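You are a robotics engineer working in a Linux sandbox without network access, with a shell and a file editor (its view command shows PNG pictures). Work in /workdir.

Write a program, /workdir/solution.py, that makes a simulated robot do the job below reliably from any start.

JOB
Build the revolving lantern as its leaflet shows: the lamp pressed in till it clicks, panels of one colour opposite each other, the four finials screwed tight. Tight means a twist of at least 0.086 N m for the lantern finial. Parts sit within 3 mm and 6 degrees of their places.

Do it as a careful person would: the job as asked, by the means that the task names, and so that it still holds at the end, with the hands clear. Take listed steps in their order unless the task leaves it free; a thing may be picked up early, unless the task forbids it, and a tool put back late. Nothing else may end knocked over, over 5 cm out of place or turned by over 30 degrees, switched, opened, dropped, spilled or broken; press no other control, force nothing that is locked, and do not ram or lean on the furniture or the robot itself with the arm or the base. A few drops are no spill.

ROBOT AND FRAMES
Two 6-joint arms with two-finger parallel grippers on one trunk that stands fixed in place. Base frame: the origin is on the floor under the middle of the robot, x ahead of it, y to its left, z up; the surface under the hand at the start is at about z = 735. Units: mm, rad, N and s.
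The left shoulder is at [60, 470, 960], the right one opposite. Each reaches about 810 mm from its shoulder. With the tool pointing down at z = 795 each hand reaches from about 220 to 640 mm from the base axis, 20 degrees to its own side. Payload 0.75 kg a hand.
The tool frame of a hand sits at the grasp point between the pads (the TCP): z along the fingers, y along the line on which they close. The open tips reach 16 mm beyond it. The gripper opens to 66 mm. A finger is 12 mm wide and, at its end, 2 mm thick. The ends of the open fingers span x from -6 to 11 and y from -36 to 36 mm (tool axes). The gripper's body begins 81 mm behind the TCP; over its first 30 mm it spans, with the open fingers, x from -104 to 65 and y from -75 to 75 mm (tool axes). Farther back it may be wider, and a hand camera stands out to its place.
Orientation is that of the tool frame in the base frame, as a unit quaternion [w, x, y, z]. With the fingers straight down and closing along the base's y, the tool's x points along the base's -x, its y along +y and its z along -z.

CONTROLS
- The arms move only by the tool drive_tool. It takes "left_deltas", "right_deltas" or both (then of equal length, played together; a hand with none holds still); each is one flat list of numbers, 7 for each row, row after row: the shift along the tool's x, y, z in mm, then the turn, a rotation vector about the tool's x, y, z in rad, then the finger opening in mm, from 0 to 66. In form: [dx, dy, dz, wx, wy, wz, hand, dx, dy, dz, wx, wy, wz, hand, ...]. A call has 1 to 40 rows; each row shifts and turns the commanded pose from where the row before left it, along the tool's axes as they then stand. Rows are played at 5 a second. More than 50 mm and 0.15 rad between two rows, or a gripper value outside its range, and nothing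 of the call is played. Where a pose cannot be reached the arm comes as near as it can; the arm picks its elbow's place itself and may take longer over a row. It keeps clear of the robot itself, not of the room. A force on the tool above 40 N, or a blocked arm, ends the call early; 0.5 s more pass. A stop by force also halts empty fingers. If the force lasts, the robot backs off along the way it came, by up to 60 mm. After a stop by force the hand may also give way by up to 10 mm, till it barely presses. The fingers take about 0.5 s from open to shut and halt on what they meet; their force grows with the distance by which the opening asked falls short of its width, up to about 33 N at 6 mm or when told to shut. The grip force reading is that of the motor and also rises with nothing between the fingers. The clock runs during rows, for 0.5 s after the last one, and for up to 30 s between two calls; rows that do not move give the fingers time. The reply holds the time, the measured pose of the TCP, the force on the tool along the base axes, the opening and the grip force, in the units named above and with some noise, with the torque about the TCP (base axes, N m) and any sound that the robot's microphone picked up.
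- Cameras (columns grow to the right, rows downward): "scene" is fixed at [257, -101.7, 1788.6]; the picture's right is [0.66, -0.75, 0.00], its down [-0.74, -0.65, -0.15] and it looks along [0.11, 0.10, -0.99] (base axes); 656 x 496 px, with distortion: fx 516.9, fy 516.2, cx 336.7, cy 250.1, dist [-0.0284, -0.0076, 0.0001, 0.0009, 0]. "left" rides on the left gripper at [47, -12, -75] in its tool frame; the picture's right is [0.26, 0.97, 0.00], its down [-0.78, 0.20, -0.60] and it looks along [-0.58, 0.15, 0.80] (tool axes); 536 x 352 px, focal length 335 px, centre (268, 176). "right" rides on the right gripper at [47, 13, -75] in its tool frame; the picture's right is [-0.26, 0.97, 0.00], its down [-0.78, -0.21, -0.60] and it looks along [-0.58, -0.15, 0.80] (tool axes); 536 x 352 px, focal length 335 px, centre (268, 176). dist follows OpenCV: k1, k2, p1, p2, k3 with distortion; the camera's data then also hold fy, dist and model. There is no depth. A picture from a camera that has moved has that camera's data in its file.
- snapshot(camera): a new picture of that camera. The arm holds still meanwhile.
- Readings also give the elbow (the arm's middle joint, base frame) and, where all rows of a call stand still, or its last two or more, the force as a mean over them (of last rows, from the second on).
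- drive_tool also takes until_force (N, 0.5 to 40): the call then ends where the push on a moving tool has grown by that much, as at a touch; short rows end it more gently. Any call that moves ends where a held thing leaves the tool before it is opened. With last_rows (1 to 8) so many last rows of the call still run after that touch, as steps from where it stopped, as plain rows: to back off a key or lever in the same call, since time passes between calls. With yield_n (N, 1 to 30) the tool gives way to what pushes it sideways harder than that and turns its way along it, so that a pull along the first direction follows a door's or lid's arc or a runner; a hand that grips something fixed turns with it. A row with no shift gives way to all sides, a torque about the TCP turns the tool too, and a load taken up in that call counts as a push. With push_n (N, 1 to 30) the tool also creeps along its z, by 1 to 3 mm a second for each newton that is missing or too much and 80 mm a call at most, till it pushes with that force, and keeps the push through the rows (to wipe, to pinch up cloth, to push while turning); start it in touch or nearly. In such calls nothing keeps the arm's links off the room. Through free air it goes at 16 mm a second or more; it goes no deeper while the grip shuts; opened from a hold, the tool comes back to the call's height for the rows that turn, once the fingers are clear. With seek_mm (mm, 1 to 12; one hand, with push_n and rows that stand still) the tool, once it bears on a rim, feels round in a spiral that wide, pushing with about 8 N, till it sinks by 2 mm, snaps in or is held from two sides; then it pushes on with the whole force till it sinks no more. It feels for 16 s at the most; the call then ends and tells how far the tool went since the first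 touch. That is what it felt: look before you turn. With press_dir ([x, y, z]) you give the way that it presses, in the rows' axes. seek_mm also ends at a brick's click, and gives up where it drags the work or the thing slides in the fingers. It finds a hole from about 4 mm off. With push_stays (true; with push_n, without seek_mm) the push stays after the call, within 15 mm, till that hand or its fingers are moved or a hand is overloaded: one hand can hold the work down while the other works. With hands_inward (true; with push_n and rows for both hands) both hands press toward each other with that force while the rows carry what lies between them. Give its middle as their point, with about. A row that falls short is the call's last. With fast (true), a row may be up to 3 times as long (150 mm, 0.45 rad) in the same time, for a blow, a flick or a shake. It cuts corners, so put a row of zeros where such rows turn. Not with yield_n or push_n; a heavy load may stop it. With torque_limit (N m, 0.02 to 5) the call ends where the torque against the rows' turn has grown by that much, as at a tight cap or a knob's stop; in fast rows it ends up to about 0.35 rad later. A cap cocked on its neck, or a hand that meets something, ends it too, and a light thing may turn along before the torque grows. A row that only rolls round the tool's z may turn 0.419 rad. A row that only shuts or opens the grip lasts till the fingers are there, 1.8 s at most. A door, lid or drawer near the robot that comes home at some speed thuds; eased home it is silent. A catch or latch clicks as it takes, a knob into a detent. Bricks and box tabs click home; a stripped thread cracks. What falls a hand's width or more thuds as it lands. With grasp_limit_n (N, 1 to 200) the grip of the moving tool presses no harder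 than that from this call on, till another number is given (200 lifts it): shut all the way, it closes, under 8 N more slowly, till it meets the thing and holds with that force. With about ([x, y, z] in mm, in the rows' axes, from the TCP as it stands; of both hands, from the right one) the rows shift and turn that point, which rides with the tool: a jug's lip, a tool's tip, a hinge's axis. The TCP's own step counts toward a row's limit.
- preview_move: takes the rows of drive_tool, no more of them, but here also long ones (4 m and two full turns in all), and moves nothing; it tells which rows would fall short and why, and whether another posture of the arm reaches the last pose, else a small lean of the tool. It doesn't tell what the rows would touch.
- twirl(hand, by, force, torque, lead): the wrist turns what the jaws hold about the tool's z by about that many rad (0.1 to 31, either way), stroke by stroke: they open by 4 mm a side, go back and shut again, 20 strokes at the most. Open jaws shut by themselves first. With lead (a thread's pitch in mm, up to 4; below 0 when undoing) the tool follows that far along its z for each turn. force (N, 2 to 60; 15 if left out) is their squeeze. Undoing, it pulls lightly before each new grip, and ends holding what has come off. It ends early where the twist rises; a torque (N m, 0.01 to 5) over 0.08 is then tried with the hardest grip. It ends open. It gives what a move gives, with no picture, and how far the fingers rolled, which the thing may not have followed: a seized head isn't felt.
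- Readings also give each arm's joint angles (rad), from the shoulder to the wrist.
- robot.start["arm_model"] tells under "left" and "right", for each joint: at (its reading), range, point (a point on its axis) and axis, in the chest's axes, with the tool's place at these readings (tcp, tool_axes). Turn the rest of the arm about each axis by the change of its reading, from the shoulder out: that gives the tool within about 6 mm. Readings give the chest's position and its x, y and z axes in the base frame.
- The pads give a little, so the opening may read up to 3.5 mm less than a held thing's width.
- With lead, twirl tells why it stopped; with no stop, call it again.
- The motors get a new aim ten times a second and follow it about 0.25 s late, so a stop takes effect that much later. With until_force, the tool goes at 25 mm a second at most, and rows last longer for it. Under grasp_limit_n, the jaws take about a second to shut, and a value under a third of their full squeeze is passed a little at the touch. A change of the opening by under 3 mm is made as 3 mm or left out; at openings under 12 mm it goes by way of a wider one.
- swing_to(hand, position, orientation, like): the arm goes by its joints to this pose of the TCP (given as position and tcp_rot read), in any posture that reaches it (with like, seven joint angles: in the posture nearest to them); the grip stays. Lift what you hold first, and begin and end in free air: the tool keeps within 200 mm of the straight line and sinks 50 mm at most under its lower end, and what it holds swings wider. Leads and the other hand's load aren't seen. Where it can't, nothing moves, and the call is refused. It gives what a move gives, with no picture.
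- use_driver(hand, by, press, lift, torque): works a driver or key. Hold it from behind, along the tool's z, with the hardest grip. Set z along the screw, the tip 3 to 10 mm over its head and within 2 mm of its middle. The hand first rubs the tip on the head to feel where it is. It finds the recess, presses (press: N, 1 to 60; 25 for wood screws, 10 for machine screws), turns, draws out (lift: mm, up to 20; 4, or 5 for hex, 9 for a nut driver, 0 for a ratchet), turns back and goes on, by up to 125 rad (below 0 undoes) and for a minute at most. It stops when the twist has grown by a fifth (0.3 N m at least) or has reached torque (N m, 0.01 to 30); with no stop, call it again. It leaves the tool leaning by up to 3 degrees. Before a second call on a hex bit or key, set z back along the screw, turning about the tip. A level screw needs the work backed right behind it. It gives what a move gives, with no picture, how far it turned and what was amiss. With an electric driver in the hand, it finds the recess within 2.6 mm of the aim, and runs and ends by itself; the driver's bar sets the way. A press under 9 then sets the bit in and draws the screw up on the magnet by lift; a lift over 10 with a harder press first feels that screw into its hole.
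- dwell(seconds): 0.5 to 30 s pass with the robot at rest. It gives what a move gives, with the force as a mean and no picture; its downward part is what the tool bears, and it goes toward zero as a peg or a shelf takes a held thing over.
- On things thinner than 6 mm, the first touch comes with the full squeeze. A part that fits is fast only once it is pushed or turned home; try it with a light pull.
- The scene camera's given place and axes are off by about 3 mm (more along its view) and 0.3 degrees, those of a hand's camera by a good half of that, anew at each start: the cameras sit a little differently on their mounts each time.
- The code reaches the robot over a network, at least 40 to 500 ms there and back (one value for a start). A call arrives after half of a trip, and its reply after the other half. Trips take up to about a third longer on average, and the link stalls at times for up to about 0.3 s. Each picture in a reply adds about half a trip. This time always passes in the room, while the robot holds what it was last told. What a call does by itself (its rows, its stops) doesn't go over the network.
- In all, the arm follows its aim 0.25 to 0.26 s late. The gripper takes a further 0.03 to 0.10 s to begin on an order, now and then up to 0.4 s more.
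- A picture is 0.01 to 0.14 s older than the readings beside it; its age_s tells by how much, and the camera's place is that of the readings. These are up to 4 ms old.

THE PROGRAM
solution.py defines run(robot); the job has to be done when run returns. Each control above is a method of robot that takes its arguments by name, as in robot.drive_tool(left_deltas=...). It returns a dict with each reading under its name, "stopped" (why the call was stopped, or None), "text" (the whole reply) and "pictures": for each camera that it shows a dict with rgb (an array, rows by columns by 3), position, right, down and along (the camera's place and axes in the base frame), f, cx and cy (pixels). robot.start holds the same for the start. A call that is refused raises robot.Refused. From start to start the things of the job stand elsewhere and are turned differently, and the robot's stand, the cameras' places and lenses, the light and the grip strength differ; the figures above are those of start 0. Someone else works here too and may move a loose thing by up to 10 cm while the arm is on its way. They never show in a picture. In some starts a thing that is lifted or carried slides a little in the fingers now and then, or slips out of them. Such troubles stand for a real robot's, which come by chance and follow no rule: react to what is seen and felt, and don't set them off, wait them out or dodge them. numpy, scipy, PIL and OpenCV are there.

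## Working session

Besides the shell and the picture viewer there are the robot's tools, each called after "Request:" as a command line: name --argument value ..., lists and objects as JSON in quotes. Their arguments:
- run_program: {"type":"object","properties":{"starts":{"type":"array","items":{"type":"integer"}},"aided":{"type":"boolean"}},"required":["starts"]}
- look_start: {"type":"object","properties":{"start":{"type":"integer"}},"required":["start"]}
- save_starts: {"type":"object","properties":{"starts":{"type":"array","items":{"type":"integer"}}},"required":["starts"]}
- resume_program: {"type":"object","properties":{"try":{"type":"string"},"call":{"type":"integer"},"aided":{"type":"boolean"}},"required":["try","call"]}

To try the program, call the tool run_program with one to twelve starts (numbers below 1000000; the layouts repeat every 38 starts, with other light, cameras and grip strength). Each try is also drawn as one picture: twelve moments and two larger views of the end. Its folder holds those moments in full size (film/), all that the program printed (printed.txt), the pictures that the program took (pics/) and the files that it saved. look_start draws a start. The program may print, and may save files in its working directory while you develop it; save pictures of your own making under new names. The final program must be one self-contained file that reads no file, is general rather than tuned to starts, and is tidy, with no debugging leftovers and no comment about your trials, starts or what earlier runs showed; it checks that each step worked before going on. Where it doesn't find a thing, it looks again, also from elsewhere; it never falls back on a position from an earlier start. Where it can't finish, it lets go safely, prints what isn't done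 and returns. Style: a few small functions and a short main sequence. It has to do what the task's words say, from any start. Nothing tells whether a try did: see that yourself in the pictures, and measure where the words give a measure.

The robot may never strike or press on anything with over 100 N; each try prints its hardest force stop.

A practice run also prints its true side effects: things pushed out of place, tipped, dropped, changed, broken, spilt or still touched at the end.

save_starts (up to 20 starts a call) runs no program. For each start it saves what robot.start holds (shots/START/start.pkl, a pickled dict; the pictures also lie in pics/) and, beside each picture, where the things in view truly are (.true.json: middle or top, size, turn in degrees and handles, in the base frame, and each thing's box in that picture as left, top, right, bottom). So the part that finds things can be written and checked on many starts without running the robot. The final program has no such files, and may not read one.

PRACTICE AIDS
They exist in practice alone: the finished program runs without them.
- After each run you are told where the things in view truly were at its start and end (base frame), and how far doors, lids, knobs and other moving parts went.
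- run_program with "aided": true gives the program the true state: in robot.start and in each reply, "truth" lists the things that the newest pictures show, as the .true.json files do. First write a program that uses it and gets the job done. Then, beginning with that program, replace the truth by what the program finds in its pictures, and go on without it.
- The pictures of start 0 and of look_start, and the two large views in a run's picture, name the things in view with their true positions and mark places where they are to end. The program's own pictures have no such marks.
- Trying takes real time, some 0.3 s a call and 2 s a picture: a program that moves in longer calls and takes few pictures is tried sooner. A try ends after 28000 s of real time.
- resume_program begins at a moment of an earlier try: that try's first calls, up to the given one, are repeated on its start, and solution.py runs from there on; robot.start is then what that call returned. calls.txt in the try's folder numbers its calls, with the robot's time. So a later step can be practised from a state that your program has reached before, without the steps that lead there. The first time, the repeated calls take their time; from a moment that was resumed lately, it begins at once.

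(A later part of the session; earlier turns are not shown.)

Request:
run_program --starts '[51,54,53,57,50,55,21,22,24,26,37,32]'

```text
start 51: the program ran to its end; ended at 935 s after 528 calls; force stops 0; side effects: lantern panel2 is still touched; picture: runs/032_start51/film.png
truly, at the start (base frame, mm): lantern base middle [571.0, 26.0, 759.0], turned -176.0 degrees; lantern drum middle [475.0, -238.0, 775.0], turned -175.0 degrees; lantern post middle [444.0, 277.0, 815.0], turned -94.0 degrees; lantern post middle [440.0, 227.0, 815.0], turned -94.0 degrees; lantern post middle [437.0, 178.0, 815.0], turned -94.0 degrees; lantern post middle [433.0, 128.0, 815.0], turned -94.0 degrees; red lantern panel middle [543.0, 210.0, 795.0], turned -94.0 degrees; yellow lantern panel middle [638.0, 203.0, 795.0], turned -94.0 degrees; red lantern panel middle [591.0, 207.0, 795.0], turned -94.0 degrees; yellow lantern panel middle [686.0, 200.0, 795.0], turned -94.0 degrees; lantern roof middle [628.0, -199.0, 760.0], turned -58.0 degrees; spindle lamp middle [378.0, 65.0, 758.0], turned 134.0 degrees; lantern finial middle [499.0, -71.0, 753.0], turned 96.0 degrees; lantern finial middle [468.0, 149.0, 753.0], turned -80.0 degrees; lantern finial middle [366.0, -14.0, 753.0], turned 40.0 degrees; lantern finial middle [425.0, -123.0, 753.0], turned 64.0 degrees
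truly, at the end (base frame, mm): lantern base middle [415.0, -163.0, 759.0], turned 176.0 degrees; lantern drum middle [414.0, -163.0, 816.0], turned -133.0 degrees; lantern post middle [468.0, -117.0, 826.0], turned 176.0 degrees; lantern post middle [369.0, -109.0, 826.0], turned -94.0 degrees; lantern post middle [361.0, -209.0, 826.0], turned -4.0 degrees; lantern post middle [461.0, -217.0, 826.0], turned 85.0 degrees; red lantern panel middle [410.0, -212.0, 826.0], turned 176.0 degrees; yellow lantern panel middle [638.0, 203.0, 795.0], turned -94.0 degrees; red lantern panel middle [331.0, -59.0, 949.0], turned -120.0 degrees; yellow lantern panel middle [685.0, 200.0, 795.0], turned -94.0 degrees; lantern roof middle [561.0, -502.0, 751.0], turned -15.0 degrees; lantern finial middle [466.0, -421.0, 747.0], turned -72.0 degrees; lantern finial middle [398.0, -315.0, 747.0], turned -87.0 degrees; lantern finial middle [420.0, -368.0, 747.0], turned -6.0 degrees; lantern finial middle [417.0, -418.0, 747.0], turned 56.0 degrees; lantern work board middle [661.0, 16.0, 749.0], turned -94.0 degrees
trouble: the finial slipped from the right hand
trouble: no way to take the finial
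trouble: the hands can't meet at the panel
trouble: the hands can't meet at the panel

start 54: the program ran to its end; ended at 1628 s after 1003 calls; force stops 0; side effects: none; picture: runs/032_start54/film.png
truly, at the start (base frame, mm): lantern base middle [580.0, -57.0, 759.0], turned 120.0 degrees; lantern drum middle [470.0, -230.0, 775.0], turned 117.0 degrees; lantern post middle [406.0, 153.0, 815.0], turned -89.0 degrees; lantern post middle [407.0, 103.0, 815.0], turned -89.0 degrees; lantern post middle [408.0, 53.0, 815.0], turned -89.0 degrees; lantern post middle [410.0, 3.0, 815.0], turned -89.0 degrees; red lantern panel middle [511.0, 96.0, 795.0], turned -89.0 degrees; yellow lantern panel middle [607.0, 98.0, 795.0], turned -89.0 degrees; red lantern panel middle [559.0, 97.0, 795.0], turned -89.0 degrees; yellow lantern panel middle [655.0, 99.0, 795.0], turned -89.0 degrees; lantern roof middle [624.0, -324.0, 760.0], turned 94.0 degrees; spindle lamp middle [373.0, 235.0, 749.0], turned -114.0 degrees; lantern finial middle [542.0, -377.0, 744.0], turned -142.0 degrees; lantern finial middle [442.0, -78.0, 753.0], turned 173.0 degrees; lantern finial middle [389.0, -228.0, 753.0], turned 5.0 degrees; lantern finial middle [410.0, -268.0, 753.0], turned -42.0 degrees
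truly, at the end (base frame, mm): lantern base middle [418.0, -211.0, 759.0], turned 90.0 degrees; lantern drum middle [419.0, -210.0, 816.0], turned 169.0 degrees; lantern post middle [468.0, -161.0, 826.0], turned 178.0 degrees; lantern post middle [369.0, -161.0, 826.0], turned -92.0 degrees; lantern post middle [369.0, -261.0, 826.0], turned -1.0 degrees; lantern post middle [468.0, -261.0, 826.0], turned 87.0 degrees; red lantern panel middle [418.0, -261.0, 826.0], turned -179.0 degrees; yellow lantern panel middle [368.0, -210.0, 826.0], turned -90.0 degrees; red lantern panel middle [418.0, -161.0, 826.0], turned 180.0 degrees; yellow lantern panel middle [468.0, -211.0, 826.0], turned -89.0 degrees; lantern roof middle [418.0, -212.0, 896.0], turned 90.0 degrees; lantern finial middle [369.0, -161.0, 900.0], turned -73.0 degrees; lantern finial middle [468.0, -261.0, 900.0], turned 24.0 degrees; lantern finial middle [369.0, -261.0, 900.0], turned -80.0 degrees; lantern finial middle [468.0, -161.0, 900.0], turned -48.0 degrees

start 53: the program ran to its end; ended at 1848 s after 1023 calls; force stops 0; side effects: none; picture: runs/032_start53/film.png
truly, at the start (base frame, mm): lantern base middle [540.0, -41.0, 759.0], turned -93.0 degrees; lantern drum middle [364.0, -293.0, 775.0], turned 0.0 degrees; lantern post middle [386.0, 211.0, 815.0], turned -93.0 degrees; lantern post middle [384.0, 161.0, 815.0], turned -93.0 degrees; lantern post middle [382.0, 111.0, 815.0], turned -93.0 degrees; lantern post middle [380.0, 61.0, 815.0], turned -93.0 degrees; red lantern panel middle [487.0, 147.0, 795.0], turned -93.0 degrees; yellow lantern panel middle [583.0, 142.0, 795.0], turned -93.0 degrees; red lantern panel middle [535.0, 144.0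, 795.0], turned -93.0 degrees; yellow lantern panel middle [631.0, 140.0, 795.0], turned -93.0 degrees; lantern roof middle [499.0, -329.0, 759.0], turned 111.0 degrees; spindle lamp middle [428.0, 7.0, 758.0], turned 39.0 degrees; lantern finial middle [529.0, 54.0, 753.0], turned -114.0 degrees; lantern finial middle [328.0, -223.0, 753.0], turned -120.0 degrees; lantern finial middle [430.0, -79.0, 753.0], turned -18.0 degrees; lantern finial middle [295.0, -318.0, 744.0], turned 173.0 degrees
truly, at the end (base frame, mm): lantern base middle [372.0, -204.0, 759.0], turned -95.0 degrees; lantern drum middle [372.0, -203.0, 816.0], turned 38.0 degrees; lantern post middle [426.0, -159.0, 826.0], turned 173.0 degrees; lantern post middle [417.0, -258.0, 826.0], turned 82.0 degrees; red lantern panel middle [368.0, -254.0, 826.0], turned 176.0 degrees; red lantern panel middle [377.0, -154.0, 826.0], turned 175.0 degrees; yellow lantern panel middle [422.0, -208.0, 826.0], turned -95.0 degrees; lantern roof middle [372.0, -205.0, 896.0], turned 175.0 degrees; lantern finial middle [417.0, -258.0, 900.0], turned -46.0 degrees; lantern finial middle [318.0, -250.0, 900.0], turned -128.0 degrees; lantern finial middle [327.0, -150.0, 900.0], turned -22.0 degrees; lantern finial middle [426.0, -159.0, 900.0], turned 63.0 degrees

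start 57: the program ran to its end; ended at 1915 s after 1014 calls; force stops 0; side effects: lantern post1 is still touched; picture: runs/032_start57/film.png
truly, at the start (base frame, mm): lantern base middle [523.0, 55.0, 759.0], turned 84.0 degrees; lantern drum middle [345.0, -233.0, 775.0], turned 58.0 degrees; lantern post middle [391.0, 280.0, 815.0], turned -94.0 degrees; lantern post middle [388.0, 230.0, 815.0], turned -94.0 degrees; lantern post middle [385.0, 180.0, 815.0], turned -94.0 degrees; lantern post middle [382.0, 130.0, 815.0], turned -94.0 degrees; red lantern panel middle [491.0, 214.0, 795.0], turned -94.0 degrees; yellow lantern panel middle [586.0, 208.0, 795.0], turned -94.0 degrees; red lantern panel middle [539.0, 211.0, 795.0], turned -94.0 degrees; yellow lantern panel middle [634.0, 205.0, 795.0], turned -94.0 degrees; lantern roof middle [602.0, -139.0, 760.0], turned 96.0 degrees; spindle lamp middle [352.0, 318.0, 758.0], turned 106.0 degrees; lantern finial middle [403.0, -260.0, 744.0], turned -120.0 degrees; lantern finial middle [487.0, -193.0, 753.0], turned 149.0 degrees; lantern finial middle [422.0, 10.0, 753.0], turned 161.0 degrees; lantern finial middle [348.0, -68.0, 753.0], turned -177.0 degrees
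truly, at the end (base frame, mm): lantern base middle [369.0, -157.0, 759.0], turned 87.0 degrees; lantern drum middle [369.0, -156.0, 816.0], turned 97.0 degrees; lantern post middle [422.0, -110.0, 826.0], turned 177.0 degrees; lantern post middle [330.0, -56.0, 944.0], turned -120.0 degrees; lantern post middle [385.0, 180.0, 815.0], turned -94.0 degrees; lantern post middle [382.0, 130.0, 815.0], turned -94.0 degrees; red lantern panel middle [490.0, 214.0, 795.0], turned -94.0 degrees; yellow lantern panel middle [586.0, 208.0, 795.0], turned -94.0 degrees; red lantern panel middle [538.0, 211.0, 795.0], turned -94.0 degrees; yellow lantern panel middle [634.0, 205.0, 795.0], turned -94.0 degrees; lantern roof middle [551.0, -423.0, 751.0], turned 105.0 degrees; lantern finial middle [415.0, -590.0, 747.0], turned 3.0 degrees; lantern finial middle [406.0, -315.0, 747.0], turned -26.0 degrees; lantern finial middle [418.0, -539.0, 747.0], turned -175.0 degrees; lantern work board middle [611.0, 21.0, 749.0], turned -94.0 degrees
trouble: the finial slipped from the right hand
trouble: the finial slipped from the right hand
trouble: the finial didn't come to stand
trouble: the finial didn't come to stand
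trouble: the finial slipped from the right hand
trouble: the finial slipped from the right hand
trouble: the finial didn't come to stand
trouble: the finial didn't come to stand
trouble: the finial didn't come to stand
trouble: the finial didn't come to stand
trouble: the hands can't meet at the post
trouble: the hands can't meet at the post

start 50: the program ran to its end; ended at 1274 s after 609 calls; force stops 0; side effects: lantern panel1 is still touched; picture: runs/032_start50/film.png
truly, at the start (base frame, mm): lantern base middle [533.0, -55.0, 759.0], turned 21.0 degrees; lantern drum middle [409.0, -108.0, 775.0], turned -179.0 degrees; lantern post middle [365.0, 206.0, 815.0], turned -88.0 degrees; lantern post middle [366.0, 156.0, 815.0], turned -88.0 degrees; lantern post middle [368.0, 106.0, 815.0], turned -88.0 degrees; lantern post middle [369.0, 56.0, 815.0], turned -88.0 degrees; red lantern panel middle [470.0, 149.0, 795.0], turned -88.0 degrees; yellow lantern panel middle [566.0, 152.0, 795.0], turned -88.0 degrees; red lantern panel middle [518.0, 151.0, 795.0], turned -88.0 degrees; yellow lantern panel middle [614.0, 154.0, 795.0], turned -88.0 degrees; lantern roof middle [606.0, -250.0, 760.0], turned 8.0 degrees; spindle lamp middle [347.0, 286.0, 749.0], turned -9.0 degrees; lantern finial middle [309.0, -181.0, 753.0], turned -174.0 degrees; lantern finial middle [338.0, -301.0, 753.0], turned -65.0 degrees; lantern finial middle [500.0, -267.0, 753.0], turned 131.0 degrees; lantern finial middle [459.0, -364.0, 744.0], turned -60.0 degrees
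truly, at the end (base frame, mm): lantern base middle [384.0, -215.0, 759.0], turned 2.0 degrees; lantern drum middle [384.0, -215.0, 816.0], turned -163.0 degrees; lantern post middle [432.0, -163.0, 826.0], turned -178.0 degrees; lantern post middle [332.0, -167.0, 826.0], turned -88.0 degrees; lantern post middle [336.0, -267.0, 826.0], turned 3.0 degrees; lantern post middle [436.0, -263.0, 826.0], turned 92.0 degrees; red lantern panel middle [386.0, -264.0, 826.0], turned -178.0 degrees; yellow lantern panel middle [326.0, -59.0, 943.0], turned -45.0 degrees; red lantern panel middle [382.0, -165.0, 826.0], turned -178.0 degrees; yellow lantern panel middle [614.0, 154.0, 795.0], turned -88.0 degrees; lantern roof middle [606.0, -250.0, 760.0], turned 8.0 degrees; lantern finial middle [417.0, -536.0, 747.0], turned -122.0 degrees; lantern finial middle [414.0, -486.0, 747.0], turned -130.0 degrees; lantern finial middle [392.0, -639.0, 747.0], turned 40.0 degrees; lantern finial middle [419.0, -588.0, 747.0], turned -123.0 degrees; lantern work board middle [607.0, -32.0, 749.0], turned -88.0 degrees
trouble: the finial slipped from the right hand
trouble: the hands can't meet at the panel
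trouble: the hands can't meet at the panel

start 55: the program ran to its end; ended at 3053 s after 1788 calls; force stops 0; side effects: none; picture: runs/032_start55/film.png
truly, at the start (base frame, mm): lantern base middle [543.0, -25.0, 759.0], turned -89.0 degrees; lantern drum middle [432.0, 93.0, 775.0], turned -106.0 degrees; lantern post middle [372.0, 216.0, 815.0], turned -89.0 degrees; lantern post middle [373.0, 166.0, 815.0], turned -89.0 degrees; lantern post middle [375.0, 116.0, 815.0], turned -89.0 degrees; lantern post middle [376.0, 66.0, 815.0], turned -89.0 degrees; red lantern panel middle [477.0, 159.0, 795.0], turned -89.0 degrees; yellow lantern panel middle [573.0, 161.0, 795.0], turned -89.0 degrees; red lantern panel middle [525.0, 160.0, 795.0], turned -89.0 degrees; yellow lantern panel middle [621.0, 162.0, 795.0], turned -89.0 degrees; lantern roof middle [614.0, -270.0, 760.0], turned 84.0 degrees; spindle lamp middle [330.0, -7.0, 758.0], turned 162.0 degrees; lantern finial middle [370.0, -72.0, 753.0], turned 98.0 degrees; lantern finial middle [516.0, -116.0, 753.0], turned -119.0 degrees; lantern finial middle [643.0, -139.0, 753.0], turned 22.0 degrees; lantern finial middle [470.0, -129.0, 753.0], turned -61.0 degrees
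truly, at the end (base frame, mm): lantern base middle [388.0, -215.0, 759.0], turned -90.0 degrees; lantern drum middle [387.0, -216.0, 816.0], turned -47.0 degrees; lantern post middle [438.0, -166.0, 826.0], turned 177.0 degrees; lantern post middle [338.0, -165.0, 826.0], turned -93.0 degrees; lantern post middle [338.0, -265.0, 826.0], turned -2.0 degrees; lantern post middle [437.0, -266.0, 826.0], turned 86.0 degrees; red lantern panel middle [387.0, -265.0, 826.0], turned -180.0 degrees; red lantern panel middle [388.0, -166.0, 826.0], turned 180.0 degrees; yellow lantern panel middle [438.0, -216.0, 826.0], turned -90.0 degrees; lantern roof middle [388.0, -216.0, 896.0], turned 90.0 degrees; lantern finial middle [438.0, -166.0, 900.0], turned 10.0 degrees; lantern finial middle [338.0, -165.0, 900.0], turned -25.0 degrees; lantern finial middle [437.0, -266.0, 900.0], turned -14.0 degrees; lantern finial middle [338.0, -265.0, 900.0], turned -38.0 degrees
trouble: the finial didn't come to stand
trouble: the finial didn't come to stand
trouble: the finial didn't come to stand
trouble: the finial didn't come to stand
trouble: the finial didn't come to stand
trouble: the finial didn't come to stand
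trouble: the finial didn't come to stand
trouble: the finial didn't come to stand
trouble: the finial didn't come to stand

start 21: the program ran to its end; ended at 388 s after 163 calls; force stops 0; side effects: none; picture: runs/032_start21/film.png
truly, at the start (base frame, mm): lantern base middle [539.0, -83.0, 759.0], turned -86.0 degrees; lantern drum middle [648.0, 4.0, 775.0], turned 66.0 degrees; lantern post middle [358.0, 150.0, 815.0], turned -86.0 degrees; lantern post middle [361.0, 100.0, 815.0], turned -86.0 degrees; lantern post middle [365.0, 50.0, 815.0], turned -86.0 degrees; lantern post middle [368.0, 0.0, 815.0], turned -86.0 degrees; red lantern panel middle [465.0, 97.0, 795.0], turned -86.0 degrees; yellow lantern panel middle [561.0, 104.0, 795.0], turned -86.0 degrees; red lantern panel middle [513.0, 101.0, 795.0], turned -86.0 degrees; yellow lantern panel middle [609.0, 107.0, 795.0], turned -86.0 degrees; lantern roof middle [606.0, -352.0, 760.0], turned -9.0 degrees; spindle lamp middle [339.0, -174.0, 758.0], turned 100.0 degrees; lantern finial middle [303.0, -51.0, 753.0], turned 104.0 degrees; lantern finial middle [367.0, -343.0, 753.0], turned -97.0 degrees; lantern finial middle [582.0, 31.0, 753.0], turned -99.0 degrees; lantern finial middle [438.0, -79.0, 753.0], turned 92.0 degrees
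truly, at the end (base frame, mm): lantern base middle [539.0, -83.0, 759.0], turned -86.0 degrees; lantern drum middle [648.0, 4.0, 775.0], turned 66.0 degrees; lantern post middle [358.0, 150.0, 815.0], turned -86.0 degrees; lantern post middle [361.0, 100.0, 815.0], turned -86.0 degrees; lantern post middle [365.0, 50.0, 815.0], turned -86.0 degrees; lantern post middle [368.0, 0.0, 815.0], turned -86.0 degrees; red lantern panel middle [465.0, 97.0, 795.0], turned -86.0 degrees; yellow lantern panel middle [561.0, 104.0, 795.0], turned -86.0 degrees; red lantern panel middle [513.0, 101.0, 795.0], turned -86.0 degrees; yellow lantern panel middle [609.0, 107.0, 795.0], turned -86.0 degrees; lantern roof middle [606.0, -352.0, 760.0], turned -9.0 degrees; spindle lamp middle [339.0, -174.0, 758.0], turned 100.0 degrees; lantern finial middle [303.0, -51.0, 753.0], turned 104.0 degrees; lantern finial middle [367.0, -343.0, 753.0], turned -97.0 degrees; lantern finial middle [582.0, 31.0, 753.0], turned -99.0 degrees; lantern finial middle [438.0, -79.0, 753.0], turned 92.0 degrees
trouble: the right arm can't reach [554. -89. 905.]
trouble: the right arm can't reach [554. -90. 905.]
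trouble: the right arm can't reach [ 567.  -95. 1014.]
trouble: the right arm can't reach [554. -89. 905.]
trouble: the right arm can't reach [554. -90. 905.]
trouble: the right arm can't reach [553. -89. 905.]

start 22: the program ran to its end; ended at 2136 s after 1031 calls; force stops 0; side effects: none; picture: runs/032_start22/film.png
truly, at the start (base frame, mm): lantern base middle [525.0, -47.0, 759.0], turned -113.0 degrees; lantern drum middle [508.0, -274.0, 775.0], turned -18.0 degrees; lantern post middle [386.0, 199.0, 815.0], turned -89.0 degrees; lantern post middle [387.0, 149.0, 815.0], turned -89.0 degrees; lantern post middle [387.0, 99.0, 815.0], turned -89.0 degrees; lantern post middle [388.0, 49.0, 815.0], turned -89.0 degrees; red lantern panel middle [490.0, 140.0, 795.0], turned -89.0 degrees; yellow lantern panel middle [586.0, 141.0, 795.0], turned -89.0 degrees; red lantern panel middle [538.0, 141.0, 795.0], turned -89.0 degrees; yellow lantern panel middle [634.0, 142.0, 795.0], turned -89.0 degrees; lantern roof middle [631.0, -268.0, 760.0], turned -172.0 degrees; spindle lamp middle [513.0, 243.0, 749.0], turned -168.0 degrees; lantern finial middle [335.0, -224.0, 753.0], turned 47.0 degrees; lantern finial middle [416.0, -124.0, 753.0], turned 5.0 degrees; lantern finial middle [638.0, 58.0, 753.0], turned 105.0 degrees; lantern finial middle [327.0, -13.0, 753.0], turned 19.0 degrees
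truly, at the end (base frame, mm): lantern base middle [400.0, -218.0, 759.0], turned -87.0 degrees; lantern drum middle [400.0, -218.0, 816.0], turned 34.0 degrees; lantern post middle [447.0, -165.0, 826.0], turned -179.0 degrees; lantern post middle [353.0, -271.0, 826.0], turned 1.0 degrees; lantern post middle [452.0, -265.0, 826.0], turned 90.0 degrees; red lantern panel middle [403.0, -268.0, 826.0], turned -176.0 degrees; red lantern panel middle [397.0, -168.0, 826.0], turned -176.0 degrees; yellow lantern panel middle [450.0, -216.0, 826.0], turned -87.0 degrees; lantern roof middle [401.0, -217.0, 896.0], turned -87.0 degrees; lantern finial middle [447.0, -165.0, 900.0], turned -70.0 degrees; lantern finial middle [353.0, -271.0, 900.0], turned 69.0 degrees; lantern finial middle [452.0, -265.0, 900.0], turned -21.0 degrees; lantern finial middle [347.0, -171.0, 900.0], turned -112.0 degrees
trouble: no way to take the finial
trouble: no way to take the finial
trouble: the finial doesn't show between the fingers

start 24: the program ran to its end; ended at 1835 s after 1032 calls; force stops 0; side effects: none; picture: runs/032_start24/film.png
truly, at the start (base frame, mm): lantern base middle [515.0, -136.0, 759.0], turned -85.0 degrees; lantern drum middle [427.0, -313.0, 775.0], turned 99.0 degrees; lantern post middle [362.0, 118.0, 815.0], turned -87.0 degrees; lantern post middle [365.0, 68.0, 815.0], turned -87.0 degrees; lantern post middle [368.0, 18.0, 815.0], turned -87.0 degrees; lantern post middle [371.0, -32.0, 815.0], turned -87.0 degrees; red lantern panel middle [469.0, 64.0, 795.0], turned -87.0 degrees; yellow lantern panel middle [565.0, 70.0, 795.0], turned -87.0 degrees; red lantern panel middle [517.0, 67.0, 795.0], turned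 -87.0 degrees; yellow lantern panel middle [613.0, 73.0, 795.0], turned -87.0 degrees; lantern roof middle [579.0, -350.0, 760.0], turned -163.0 degrees; spindle lamp middle [323.0, -337.0, 761.0], turned -141.0 degrees; lantern finial middle [688.0, -180.0, 753.0], turned 121.0 degrees; lantern finial middle [408.0, -372.0, 753.0], turned 159.0 degrees; lantern finial middle [402.0, -4.0, 753.0], turned -130.0 degrees; lantern finial middle [458.0, -240.0, 753.0], turned -167.0 degrees
truly, at the end (base frame, mm): lantern base middle [385.0, -216.0, 759.0], turned -88.0 degrees; lantern drum middle [384.0, -217.0, 816.0], turned 131.0 degrees; lantern post middle [333.0, -168.0, 826.0], turned -92.0 degrees; lantern post middle [336.0, -267.0, 826.0], turned -1.0 degrees; lantern post middle [436.0, -265.0, 826.0], turned 88.0 degrees; red lantern panel middle [386.0, -266.0, 826.0], turned -178.0 degrees; yellow lantern panel middle [335.0, -218.0, 826.0], turned -88.0 degrees; yellow lantern panel middle [434.0, -215.0, 826.0], turned -88.0 degrees; lantern roof middle [386.0, -216.0, 896.0], turned -178.0 degrees; lantern finial middle [436.0, -265.0, 900.0], turned 16.0 degrees; lantern finial middle [433.0, -165.0, 900.0], turned -106.0 degrees; lantern finial middle [333.0, -168.0, 900.0], turned 13.0 degrees; lantern finial middle [337.0, -267.0, 900.0], turned -114.0 degrees
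trouble: the drum isn't where it was
trouble: the finial slipped from the right hand

start 26: the program ran to its end; ended at 2108 s after 1035 calls; force stops 0; side effects: none; picture: runs/032_start26/film.png
truly, at the start (base frame, mm): lantern base middle [482.0, 27.0, 759.0], turned -87.0 degrees; lantern drum middle [331.0, -112.0, 775.0], turned -14.0 degrees; lantern post middle [306.0, 264.0, 815.0], turned -87.0 degrees; lantern post middle [308.0, 214.0, 815.0], turned -87.0 degrees; lantern post middle [311.0, 164.0, 815.0], turned -87.0 degrees; lantern post middle [313.0, 114.0, 815.0], turned -87.0 degrees; red lantern panel middle [412.0, 209.0, 795.0], turned -87.0 degrees; yellow lantern panel middle [508.0, 213.0, 795.0], turned -87.0 degrees; red lantern panel middle [460.0, 211.0, 795.0], turned -87.0 degrees; yellow lantern panel middle [556.0, 215.0, 795.0], turned -87.0 degrees; lantern roof middle [507.0, -210.0, 760.0], turned 84.0 degrees; spindle lamp middle [355.0, 242.0, 758.0], turned 112.0 degrees; lantern finial middle [344.0, -234.0, 753.0], turned 101.0 degrees; lantern finial middle [270.0, -173.0, 753.0], turned -160.0 degrees; lantern finial middle [347.0, 189.0, 753.0], turned -141.0 degrees; lantern finial middle [391.0, -15.0, 753.0], turned 155.0 degrees
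truly, at the end (base frame, mm): lantern base middle [351.0, -178.0, 759.0], turned -90.0 degrees; lantern drum middle [352.0, -179.0, 816.0], turned 16.0 degrees; lantern post middle [302.0, -228.0, 827.0], turned -2.0 degrees; lantern post middle [401.0, -228.0, 827.0], turned 87.0 degrees; red lantern panel middle [351.0, -228.0, 827.0], turned 180.0 degrees; yellow lantern panel middle [301.0, -178.0, 826.0], turned 90.0 degrees; yellow lantern panel middle [402.0, -179.0, 826.0], turned -89.0 degrees; lantern roof middle [352.0, -178.0, 896.0], turned 90.0 degrees; lantern finial middle [302.0, -228.0, 901.0], turned -116.0 degrees; lantern finial middle [401.0, -128.0, 900.0], turned -74.0 degrees; lantern finial middle [402.0, -228.0, 900.0], turned -39.0 degrees; lantern finial middle [302.0, -128.0, 901.0], turned 90.0 degrees
trouble: the fingers missed the lamp
trouble: no way to take the finial
trouble: no way to take the finial
trouble: the finial slipped from the left hand

start 37: the program ran to its end; ended at 2105 s after 1150 calls; force stops 0; side effects: none; picture: runs/032_start37/film.png
truly, at the start (base frame, mm): lantern base middle [483.0, -51.0, 759.0], turned 91.0 degrees; lantern drum middle [373.0, -223.0, 775.0], turned -34.0 degrees; lantern post middle [310.0, 135.0, 815.0], turned -90.0 degrees; lantern post middle [310.0, 85.0, 815.0], turned -90.0 degrees; lantern post middle [310.0, 35.0, 815.0], turned -90.0 degrees; lantern post middle [310.0, -15.0, 815.0], turned -90.0 degrees; red lantern panel middle [413.0, 75.0, 795.0], turned -90.0 degrees; yellow lantern panel middle [509.0, 75.0, 795.0], turned -90.0 degrees; red lantern panel middle [461.0, 75.0, 795.0], turned -90.0 degrees; yellow lantern panel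 middle [557.0, 75.0, 795.0], turned -90.0 degrees; lantern roof middle [529.0, -295.0, 760.0], turned 150.0 degrees; spindle lamp middle [305.0, 231.0, 749.0], turned -130.0 degrees; lantern finial middle [408.0, -323.0, 753.0], turned 58.0 degrees; lantern finial middle [419.0, -139.0, 753.0], turned 120.0 degrees; lantern finial middle [276.0, -408.0, 744.0], turned 117.0 degrees; lantern finial middle [369.0, -144.0, 753.0], turned -32.0 degrees
truly, at the end (base frame, mm): lantern base middle [338.0, -215.0, 759.0], turned 92.0 degrees; lantern drum middle [337.0, -216.0, 816.0], turned 11.0 degrees; lantern post middle [386.0, -164.0, 826.0], turned -180.0 degrees; lantern post middle [286.0, -167.0, 826.0], turned -90.0 degrees; lantern post middle [289.0, -267.0, 826.0], turned 0.0 degrees; lantern post middle [389.0, -264.0, 826.0], turned 88.0 degrees; red lantern panel middle [339.0, -266.0, 826.0], turned -178.0 degrees; yellow lantern panel middle [288.0, -217.0, 826.0], turned -89.0 degrees; red lantern panel middle [336.0, -165.0, 826.0], turned -178.0 degrees; yellow lantern panel middle [387.0, -214.0, 826.0], turned -87.0 degrees; lantern roof middle [338.0, -216.0, 896.0], turned -177.0 degrees; lantern finial middle [289.0, -267.0, 900.0], turned -48.0 degrees; lantern finial middle [389.0, -264.0, 900.0], turned 68.0 degrees; lantern finial middle [386.0, -164.0, 900.0], turned 30.0 degrees; lantern finial middle [287.0, -167.0, 900.0], turned -15.0 degrees
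trouble: the finial didn't come to stand

start 32: the program ran to its end; ended at 934 s after 515 calls; force stops 1, the hardest at 48 N; side effects: lantern panel1 is still touched; picture: runs/032_start32/film.png
truly, at the start (base frame, mm): lantern base middle [618.0, -65.0, 759.0], turned -178.0 degrees; lantern drum middle [385.0, -63.0, 775.0], turned -55.0 degrees; lantern post middle [410.0, 235.0, 815.0], turned -90.0 degrees; lantern post middle [410.0, 185.0, 815.0], turned -90.0 degrees; lantern post middle [410.0, 135.0, 815.0], turned -90.0 degrees; lantern post middle [410.0, 85.0, 815.0], turned -90.0 degrees; red lantern panel middle [513.0, 175.0, 795.0], turned -90.0 degrees; yellow lantern panel middle [609.0, 175.0, 795.0], turned -90.0 degrees; red lantern panel middle [561.0, 175.0, 795.0], turned -90.0 degrees; yellow lantern panel middle [657.0, 175.0, 795.0], turned -90.0 degrees; lantern roof middle [554.0, -292.0, 759.0], turned 5.0 degrees; spindle lamp middle [383.0, -281.0, 758.0], turned -80.0 degrees; lantern finial middle [339.0, 108.0, 753.0], turned 43.0 degrees; lantern finial middle [460.0, 6.0, 753.0], turned 57.0 degrees; lantern finial middle [663.0, -260.0, 753.0], turned -15.0 degrees; lantern finial middle [433.0, -304.0, 744.0], turned 125.0 degrees
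truly, at the end (base frame, mm): lantern base middle [414.0, -201.0, 759.0], turned 179.0 degrees; lantern drum middle [414.0, -200.0, 816.0], turned -64.0 degrees; lantern post middle [465.0, -151.0, 826.0], turned 179.0 degrees; lantern post middle [364.0, -150.0, 826.0], turned -91.0 degrees; lantern post middle [363.0, -250.0, 826.0], turned 0.0 degrees; lantern post middle [463.0, -251.0, 826.0], turned 89.0 degrees; red lantern panel middle [414.0, -250.0, 826.0], turned 180.0 degrees; yellow lantern panel middle [328.0, -59.0, 940.0], turned -30.0 degrees; red lantern panel middle [414.0, -150.0, 826.0], turned 179.0 degrees; yellow lantern panel middle [657.0, 175.0, 795.0], turned -90.0 degrees; lantern roof middle [405.0, -604.0, 751.0], turned 0.0 degrees; lantern finial middle [381.0, -454.0, 747.0], turned -108.0 degrees; lantern finial middle [409.0, -357.0, 747.0], turned -27.0 degrees; lantern finial middle [662.0, -264.0, 753.0], turned -100.0 degrees; lantern finial middle [433.0, -406.0, 747.0], turned -2.0 degrees; lantern work board middle [645.0, -10.0, 749.0], turned -90.0 degrees
trouble: the finial isn't where it was
trouble: the right arm was stopped: stopped in row 6 (right hand): the force on the tool passed its limit at 48 N (the readings are from after the stop); the commanded pose is now the measured one
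trouble: the hands can't meet at the panel
trouble: the hands can't meet at the panel
```

```bash
cd /workdir; for s in 51 50 32 57; do echo "== $s"; grep -B9 -m1 "TROUBLE the hands can't" runs/032_start$s/log.txt | cut -c1-200; done; echo; grep -h "NOTE grip p" runs/032_start*/log.txt | cut -d' ' -f5- | cut -c1-100 | sort | awk 'NR%3==0'
```

```text
== 51
[512 901s] === STEP 11 slide in a panel cpu 144
[512 901s] > plan_passing  panel[586. 210. 796.] ..
[512 901s] < plan_passing G(left [587.6 227.4 806.2] tilt75 w3) cpu1
[512 901s] > pick  panel[586. 210. 796.] G(left [587.6 227.4 806.2] tilt75 w3) 10
[514 906s]   fit v514 panel 0.70 (590.1 208.1 744.5 | yaw 86.1 lean 3.2>-179) d[ 0.8 -1.6 -0.3]
[517 911s] < pick None cpu0
[519 914s] NOTE lift [-0.31 -0.59 32.11] [9.5, -1.7, -4.8] 2.3 11.2 [0.9, 0.1, -2.9]
[523 922s]   fit v523 panel 0.94 (331.9 -56.6 895.7 | yaw 60.3 lean 2.9>-110) d[ 1.7  1.8 -7.5]
[523 922s] NOTE grip panel 0.94 [ 6.87  0.57 -0.11 -0.23  2.95 -0.57] [ 1.7  1.8 -7.5] [-0.9, -11.8, -2.4]
[523 922s] NOTE TROUBLE the hands can't meet at the panel [-0.9, -11.8, -2.4]
== 50
[591 1224s] === STEP 12 slide in a panel cpu 125
[591 1224s] > plan_passing  panel[569. 153. 796.] ..
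[591 1224s] < plan_passing G(left [568.3 170.9 806.4] tilt68 w3) cpu0
[591 1224s] > pick  panel[569. 153. 796.] G(left [568.3 170.9 806.4] tilt68 w3) 10
[593 1232s]   fit v593 panel 0.87 (570.6 151.3 744.1 | yaw 92.0 lean 2.5>167) d[-0.4 -1.6 -0.1]
[596 1237s] < pick None cpu0
[598 1240s] NOTE lift [ 1.58 -0.41 31.79] [7.3, -1.4, -4.8] 2.2 10.8 [-0.7, -0.4, -3.2]
[604 1262s]   fit v604 panel 0.90 (332.1 -58.1 893.8 | yaw 135.7 lean 1.2>93) d[ 0.3  2.  -7.3]
[604 1262s] NOTE grip panel 0.9 [-7.44 -1.63  1.56  0.1   0.61 -0.84] [ 0.3  2.  -7.3] [1.0, -0.7, 2.4]
[604 1262s] NOTE TROUBLE the hands can't meet at the panel [1.0, -0.7, 2.4]
== 32
[497 887s] === STEP 12 slide in a panel cpu 95
[497 887s] > plan_passing  panel[607. 177. 796.] ..
[497 887s] < plan_passing G(left [606.9 194.8 807.2] tilt68 w3) cpu0
[497 887s] > pick  panel[607. 177. 796.] G(left [606.9 194.8 807.2] tilt68 w3) 10
[499 895s]   fit v499 panel 0.84 (611.5 175.7 744.8 | yaw 90.5 lean 2.3>165) d[ 2.6 -1.  -0.2]
[502 900s] < pick None cpu0
[504 902s] NOTE lift [-0.3   0.48 33.78] [11.2, -2.3, -4.9] 2.4 8.8 [-0.2, 0.6, -3.0]
[510 922s]   fit v510 panel 0.94 (325.3 -57.3 890.8 | yaw 150.7 lean 3.1>-3) d[-1.1  1.4 -9.8]
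[510 922s] NOTE grip panel 0.94 [-8.79 -0.69  2.34  0.39 -2.69 -1.33] [-1.1  1.4 -9.8] [-0.2, 1.1, 2.2]
[510 922s] NOTE TROUBLE the hands can't meet at the panel [-0.2, 1.1, 2.2]
== 57
[995 1868s] === STEP 7 set in a post cpu 374
[995 1868s] > plan_passing  post[392. 228. 817.] ..
[995 1868s] < plan_passing G(left [392.1 233.6 814.9] tilt68 w16) cpu0
[995 1868s] > pick  post[392. 228. 817.] G(left [392.1 233.6 814.9] tilt68 w16) 200.0
[997 1876s]   fit v997 post 0.85 (391.1 226.0 764.6 | yaw -96.4 lean 0.3>-126) d[-0.8 -2.3 -0.1]
[1000 1881s] < pick None cpu0
[1002 1883s] NOTE lift [ 0.51 -0.33 31.5 ] [4.3, -1.5, -5.1] 14.8 27.6 [0.9, -0.5, -3.2]
[1007 1898s]   fit v1007 post 0.78 (331.3 -60.7 896.7 | yaw -119.5 lean 4.2>65) d[ 3.9  6.3 -7.4]
[1007 1898s] NOTE grip post 0.78 [-9.94  0.02 -3.81  0.59  4.18 -0.67] [ 3.9  6.3 -7.4] [-10.3, -5.9, -3.0]
[1007 1898s] NOTE TROUBLE the hands can't meet at the post [-10.3, -5.9, -3.0]

panel 0.71 [ 0.24  1.72 -0.98 -0.35 -0.69 -0.32] [-1.1  1.7  0.4] [-8.6, -5.2, -1.9]
panel 0.75 [-6.59 -2.37  4.1   0.08 -2.43 -0.99] [ 2.1 -1.5 -8.3] [-8.7, -2.5, -1.1]
panel 0.78 [ 0.38 -0.18  0.73  0.52 -0.36 -0.07] [-0.1 -0.6 -0.7] [0.6, 0.0, 1.3]
panel 0.79 [ 0.2  -0.32  0.41  0.23 -0.06 -0.14] [-0.1 -0.5 -0.4] [0.7, 0.0, 1.9]
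panel 0.8 [ 0.5   0.64  0.34 -0.29 -0.12 -0.42] [-0.2 -0.9  0.3] [0.8, 0.0, 2.5]
panel 0.81 [ 0.52  0.29  0.32 -0.17 -0.21 -0.12] [-0.4 -0.4 -0.2] [-5.4, -4.1, -1.2]
panel 0.82 [ 0.59 -0.22  0.55  0.16 -0.18  0.29] [-0.5 -0.4 -0.4] [0.0, -0.3, 2.1]
panel 0.82 [ 0.73 -0.61  0.57  0.65 -0.26 -0.09] [-0.5 -1.1 -0.5] [8.2, 6.9, 1.0]
panel 0.83 [-0.06 -0.81 -0.45  0.39  0.11  0.02] [-0.  -1.1  0.5] [6.4, 3.6, 1.7]
panel 0.83 [-0.93  0.75 -0.6   0.04 -0.17  0.99] [-0.1  1.3 -0.6] [-0.5, 1.0, 2.5]
panel 0.84 [ 0.62 -0.48  0.45  0.16  0.02  0.3 ] [-0.6 -0.6 -0.5] [0.3, 1.5, 2.7]
panel 0.84 [-0.08  0.48  0.81 -0.16 -0.16  0.11] [-0.6  0.  -0.8] [-0.4, -0.4, 2.5]
panel 0.84 [-3.94  0.78  1.84  0.49 -0.21 -0.33] [-0.6 -0.  -4.4] [-8.6, -3.9, -1.3]
panel 0.85 [ 0.29 -0.2   0.28  0.07  0.24  0.15] [-0.5 -0.3 -0.2] [0.2, 0.3, 1.0]
panel 0.85 [ 2.16  1.46 -3.9   0.27 -0.08 -0.  ] [0.2 3.1 3.4] [-8.8, -5.4, -3.1]
panel 0.85 [-1.01 -0.05  0.06  0.27  0.23 -0.02] [ 0.8 -0.3 -0.3] [7.7, 7.4, 1.8]
panel 0.86 [-0.19 -0.24  0.98  0.34 -0.02  0.21] [-0.  -0.6 -1. ] [0.4, 0.4, 2.7]
panel 0.86 [-0.69  0.05  0.16  0.13  0.41  0.12] [ 0.3 -0.1 -0.3] [7.5, 7.1, 0.8]
panel 0.87 [ 0.94 -0.83  0.7   0.44 -0.61 -0.05] [-0.4 -1.2 -0.7] [6.1, 3.9, 1.0]
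panel 0.87 [-0.78  0.48 -1.7  -0.08  0.03 -0.42] [-0.6  0.7  1.7] [0.4, 0.4, 1.8]
panel 0.88 [ 0.22 -0.39  0.4   0.77 -0.24 -0.15] [-0.  -1.  -0.3] [7.7, 7.1, 0.5]
panel 0.88 [ 1.74 -0.37 -2.39  0.23 -0.1   0.32] [-1.7 -0.5  2.4] [7.7, 7.4, 1.3]
panel 0.89 [ 0.06 -0.58 -0.92 -0.88 -0.4  -0.72] [-0.3  0.5  0.9] [0.2, -0.1, 1.9]
panel 0.89 [ 0.13 -0.47  0.11 -0.03 -0.03  0.13] [-0.1 -0.5 -0.1] [6.3, 5.7, 1.0]
panel 0.89 [-0.43 -0.21  1.18 -0.03  0.02 -0.01] [ 0.2  0.6 -1.1] [-7.3, -3.6, -2.6]
panel 0.9 [ 1.33 -0.61  0.41  0.19 -0.29  0.33] [-1.1 -0.7 -0.4] [-0.4, 0.7, 3.0]
panel 0.9 [-0.37 -0.36  0.32 -0.06 -0.05  0.49] [ 0.4 -0.4 -0.4] [5.3, 5.1, -0.4]
panel 0.9 [-7.44 -1.63  1.56  0.1   0.61 -0.84] [ 0.3  2.  -7.3] [1.0, -0.7, 2.4]
panel 0.91 [-0.01 -0.26  0.49 -0.1   0.15  0.57] [-0.2 -0.3 -0.5] [0.4, 0.3, 1.7]
panel 0.91 [-1.2   0.11 -1.7  -0.24 -0.14 -0.44] [-0.3  1.3  1.7] [8.4, 6.2, 1.6]
panel 0.92 [ 0.22 -0.58 -0.08  0.05 -0.05  0.48] [-0.2 -0.6  0.1] [5.8, 5.6, 1.2]
panel 0.92 [ 0.5   0.36  0.29 -0.16 -0.29  0.03] [-0.5 -0.3 -0.2] [2.4, 2.1, 1.5]
panel 0.92 [ 0.79 -0.47 -0.92  0.04  0.85 -0.44] [ 0.4 -1.3  1.1] [0.6, 1.8, 9.5]
panel 0.92 [-0.14 -0.21 -0.27  0.14  0.01  0.21] [ 0.1 -0.3  0.3] [4.6, 3.5, 0.3]
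panel 0.92 [-0.76 -0.38  0.9   0.1   0.11  0.26] [ 0.5 -0.5 -1. ] [8.0, 5.7, 0.0]
panel 0.93 [ 0.12 -0.22 -0.22 -0.22  0.1  -0.03] [ 0.  -0.2  0.2] [-0.3, 1.4, -3.2]
panel 0.93 [ 0.37  0.47 -0.07 -0.1  -0.09  0.02] [-0.6 -0.3  0.1] [0.6, 1.2, 2.1]
panel 0.93 [-0.38 -0.13  0.94  0.05  0.05 -0.03] [ 0.1 -0.2 -1. ] [7.7, 6.8, 1.7]
panel 0.93 [-2.72 -0.73 -2.68  0.47  0.11  0.81] [ 2.7 -1.   2.7] [1.5, 1.8, 2.4]
panel 0.94 [ 0.11 -0.01  0.55 -0.26 -0.19 -0.18] [-0.2 -0.1 -0.5] [0.4, 0.9, 1.7]
panel 0.94 [ 0.63 -0.07 -0.46  0.07  0.12 -0.34] [-0.  -0.5  0.7] [4.8, 6.2, 0.3]
panel 0.94 [ 1.56  0.21 -1.19  0.01  0.17 -0.46] [-0.4 -1.1  1.7] [-3.7, -5.4, -0.8]
panel 0.94 [-0.02 -0.39  0.72 -0.08 -0.02  0.14] [-0.1 -0.3 -0.7] [7.2, 4.1, 0.6]
panel 0.94 [-0.98 -0.66  0.48  0.3  -0.09 -0.  ] [ 1.  -1.  -0.5] [-1.0, 0.4, -3.3]
panel 0.94 [-2.42  2.    0.2  -0.07 -0.51  0.15] [-1.7  1.3 -2.5] [-8.8, -3.3, -1.8]
panel 0.94 [-4.88 -0.08  1.17  0.18 -0.42  0.14] [ 0.4  0.7 -5.1] [-9.3, -3.5, -0.8]
panel 0.95 [ 0.03 -1.34 -1.22  0.29  0.5  -0.85] [ 1.6 -0.5  1.2] [6.3, 5.3, 0.9]
panel 0.95 [ 1.15 -0.8  -0.05  0.16  0.11  0.46] [-1.1 -1.1  0.3] [5.9, 3.8, 0.5]
panel 0.95 [-0.11  0.97 -1.58 -0.03  0.09 -0.06] [-1.   0.   1.6] [8.4, 4.9, 0.8]
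panel 0.95 [-0.63 -0.44  0.28  0.11  0.13  0.28] [ 0.5 -0.6 -0.3] [0.4, -0.2, 1.7]
panel 0.96 [ 0.4  -0.04  0.33 -0.02 -0.26 -0.31] [-0.1 -0.3 -0.1] [-0.1, 1.2, 2.5]
panel 0.96 [-0.51  0.21  0.43  0.08  0.04 -0.29] [-0.2  0.4 -0.5] [-6.0, -4.4, -2.0]
panel 0.96 [-2.21  0.22  2.07  0.01  0.04 -0.33] [-0.3  1.7 -2.5] [3.3, 3.3, 0.8]
panel 0.97 [ 1.35  0.82  1.43 -0.25 -0.12 -0.09] [-1.  -1.3 -1.4] [-0.7, 1.2, 1.5]
panel 0.97 [-0.95  0.33  0.67 -0.07  0.25 -0.25] [-0.4  0.6 -0.9] [2.5, 1.8, -1.2]
panel 0.97 [-3.55  0.37  3.38  0.53  0.15  0.13] [ 1.5 -1.  -4.5] [5.0, 2.0, 0.5]
panel 0.98 [-0.3  -2.26  0.23 -0.28  0.27 -0.46] [ 1.2  1.8 -0.3] [2.3, 2.9, 1.7]
post 0.0 [-0. -0. -0. -0.  0.  0.] [-0.  0.  0.] [4.9, -1.4, 1.1]
post 0.54 [ 0.81  0.07 -3.66  1.58 -0.82  0.18] [-0.   3.1  2. ] [1.3, 0.6, 2.4]
post 0.61 [-0.22 -0.44  1.56 -0.92  0.37  1.17] [ 1.3 -0.4 -0.8] [0.5, -0.1, 2.2]
post 0.65 [-3.29 -0.65  1.77  1.14  3.28 -0.72] [ 0.5 -0.6 -3.4] [-11.4, -5.7, -1.9]
post 0.67 [ 0.31  0.14 -0.    0.04 -0.18  0.1 ] [-0.1 -0.2  0. ] [0.7, 0.6, 2.5]
post 0.69 [ 0.14  0.04 -0.    0.03 -0.23 -0.09] [-0.  0. -0.] [0.9, -0.5, 2.5]
post 0.69 [-0.76  0.46 -0.48  0.76  0.23  0.05] [ 0.   0.8 -0.5] [-10.3, -5.8, -2.3]
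post 0.71 [-0.13  0.01  0.    0.03  0.02  0.19] [0.  0.1 0. ] [0.3, 0.3, 1.9]
post 0.71 [-2.54 -0.29 -1.3  -1.03  0.09  1.76] [-1.8  1.2 -1.9] [-1.3, -1.4, 0.9]
post 0.72 [-0.84 -0.27 -0.   -0.    0.09  0.07] [0.3 0.8 0. ] [0.5, 1.2, 2.1]
post 0.73 [ 1.13  1.32  3.8  -0.79 -0.73  0.3 ] [-2.  -0.6 -3.8] [0.5, 0.2, 2.7]
post 0.73 [ 1.49 -0.12 -1.73 -0.57  0.55  0.24] [-2.   0.3  1.7] [-2.8, -1.1, 1.2]
post 0.75 [ 0.18  0.22  0.01 -0.01 -0.25  0.05] [-0.2  0.   0. ] [0.2, -0.2, 2.0]
post 0.75 [-0.29 -0.04 -0.12  0.19 -0.02 -0.12] [ 0.3 -0.2  0.1] [-0.9, 0.9, 2.0]
post 0.76 [ 0.22  0.26 -0.35 -0.06 -0.23  0.08] [-0.3 -0.   0.4] [-0.3, 0.9, 1.8]
post 0.76 [-0.2  -0.   -0.    0.01 -0.11  0.06] [0.  0.3 0. ] [0.6, 1.0, 2.4]
post 0.76 [-1.69  0.33  0.17  0.22  0.34  0.27] [ 1.4  0.2 -0.2] [0.6, 0.8, 2.4]
post 0.77 [-0.19 -0.05 -0.17  0.21  0.05 -0.06] [ 0.2 -0.2  0.2] [1.9, 0.5, 1.9]
post 0.78 [ 0.02  0.19 -0.53 -0.07 -0.29  0.03] [-0.3  0.2  0.5] [-0.3, 1.8, 2.1]
post 0.78 [-0.41 -0.11  0.    0.01 -0.06  0.08] [ 0.1  0.5 -0. ] [0.0, 0.1, 3.1]
post 0.78 [-2.74  0.06 -1.26 -0.19 -0.25  0.72] [-2.   1.  -2.1] [-4.2, -1.8, -0.6]
post 0.79 [ 0.24  0.12 -0.   -0.05  0.32  0.17] [-0.1 -0.5 -0. ] [0.2, 0.7, 2.9]
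post 0.79 [-0.07  0.28 -0.01 -0.32 -0.26 -0.1 ] [-0.6  0.3  0. ] [0.7, 0.4, 2.9]
post 0.79 [-0.29  0.34 -0.   -0.36 -0.57  0.  ] [-0.6  0.8  0. ] [1.2, 0.4, 2.4]
post 0.8 [ 0.    0.18  0.    0.02 -0.49  0.12] [-0.2  0.4  0. ] [0.6, 0.5, -0.1]
post 0.8 [ 0.24  0.28  0.3  -0.01 -0.08 -0.11] [-0.2  0.3 -0.3] [1.5, 1.0, 2.5]
post 0.8 [-0.02  0.09  0.    0.02 -0.26 -0.02] [-0.1  0.2  0. ] [0.6, 1.0, 2.0]
post 0.8 [-2.61  0.97 -0.44 -0.77 -0.02  0.57] [-0.2  1.7 -2.3] [-9.9, -4.3, -2.4]
post 0.81 [ 0.13 -0.1   0.05  0.2   0.08  0.16] [-0.2 -0.2 -0. ] [0.6, 0.3, 2.3]
post 0.81 [ 0.43  0.42 -0.18 -0.1   0.48  0.16] [-0.5 -0.8  0.2] [3.6, 5.3, -0.1]
post 0.81 [-0.76  0.22  0.01 -0.5  -0.85  0.15] [-0.5  1.5 -0. ] [1.1, 0.4, 2.1]
post 0.82 [ 0.11  0.37 -0.31 -0.   -0.68  0.06] [0.5 0.3 0.3] [-0.1, 0.0, 1.7]
post 0.82 [-0.08  0.19  0.87  0.06  0.19  0.18] [-0.1  0.1 -0.9] [-4.7, -4.2, 0.7]
post 0.83 [ 0.27  0.29  0.75 -0.26 -0.22  0.29] [-0.1  0.5 -0.7] [-0.9, -1.0, 2.3]
post 0.83 [-0.11  0.24  0.3  -0.38 -0.23  0.  ] [-0.5  0.3 -0.3] [1.2, -0.1, 2.4]
post 0.84 [ 0.08  0.07  0.22 -0.11  0.02  0.2 ] [-0.1  0.2 -0.2] [1.1, 0.9, 1.9]
post 0.84 [ 0.45  0.39  0.1   0.02  0.   -0.03] [-0.4 -0.4 -0.1] [0.7, 0.5, 2.0]
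post 0.84 [-0.59  0.12  0.58  0.1   0.07 -0.13] [ 0.5  0.1 -0.6] [0.1, 0.2, 1.8]
post 0.84 [-0.81  0.22  0.48  0.07  0.26 -0.1 ] [ 0.6  0.2 -0.5] [0.0, 0.6, 1.9]
post 0.85 [ 0.4   0.27 -0.29 -0.22  0.32 -0.22] [-0.7  0.5  0.3] [1.0, 0.3, 2.0]
post 0.85 [-2.43  0.54 -3.73 -0.39  0.26 -0.11] [ 0.6  4.4 -0.9] [-10.1, -3.7, -2.6]
post 0.86 [ 0.02 -0.01  0.54  0.04 -0.19  0.3 ] [ 0.1 -0.  -0.5] [0.7, -0.1, 2.6]
post 0.86 [ 0.47 -0.02  1.57  0.06  0.43  0.15] [-0.8 -0.1 -1.6] [0.4, -0.9, 1.9]
post 0.86 [-0.28  0.14  0.54 -0.13  0.11  0.45] [ 0.2  0.3 -0.5] [0.5, 0.5, 2.2]
post 0.86 [-2.31 -0.66 -1.4   0.02 -0.01 -0.31] [ 1.2  1.9 -1.6] [-9.4, -4.3, -2.5]
post 0.87 [ 0.24  0.39  0.65 -0.19 -0.06 -0.26] [-0.6 -0.2 -0.6] [5.3, 6.1, 0.3]
post 0.87 [-0.72  1.01 -2.15  0.01  0.09 -1.  ] [-0.3  2.4  0.1] [-10.1, -4.4, -1.6]
post 0.88 [ 0.96  0.2   1.62 -0.4   0.41  0.15] [-1.3  0.5 -1.6] [-0.6, 0.8, 1.9]
post 0.88 [-1.45  0.25  1.92 -0.16  0.29  0.47] [ 1.2  0.4 -1.9] [-0.2, 1.4, 2.2]
post 0.9 [ 0.35  0.21  0.05 -0.22  0.48 -0.05] [-0.7  0.4 -0.1] [0.7, 0.5, 1.5]
post 0.9 [-0.46  0.11 -0.35  0.06  0.18  0.08] [0.3 0.  0.3] [1.7, -0.9, 2.1]
post 0.9 [-3.71  0.38  1.06  0.02 -0.38 -0.56] [-0.2  0.4 -3.9] [-9.8, -3.8, -1.7]
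post 0.91 [-2.21 -0.88  0.02 -0.02  0.74  0.06] [ 0.8  1.7 -0. ] [0.4, 0.5, 1.6]
post 0.93 [ 0.45  0.27 -0.01 -0.21  0.69 -0.04] [-0.4 -1.   0. ] [0.2, -0.9, 1.4]
post 0.94 [ 0.18  0.02  0.26 -0.07  0.21  0.24] [-0.3  0.1 -0.3] [0.8, 0.1, 2.1]
post 0.96 [ 0.7   0.02  1.33  0.1   0.26 -0.15] [-0.9 -0.  -1.3] [-6.1, -4.7, 0.1]
```

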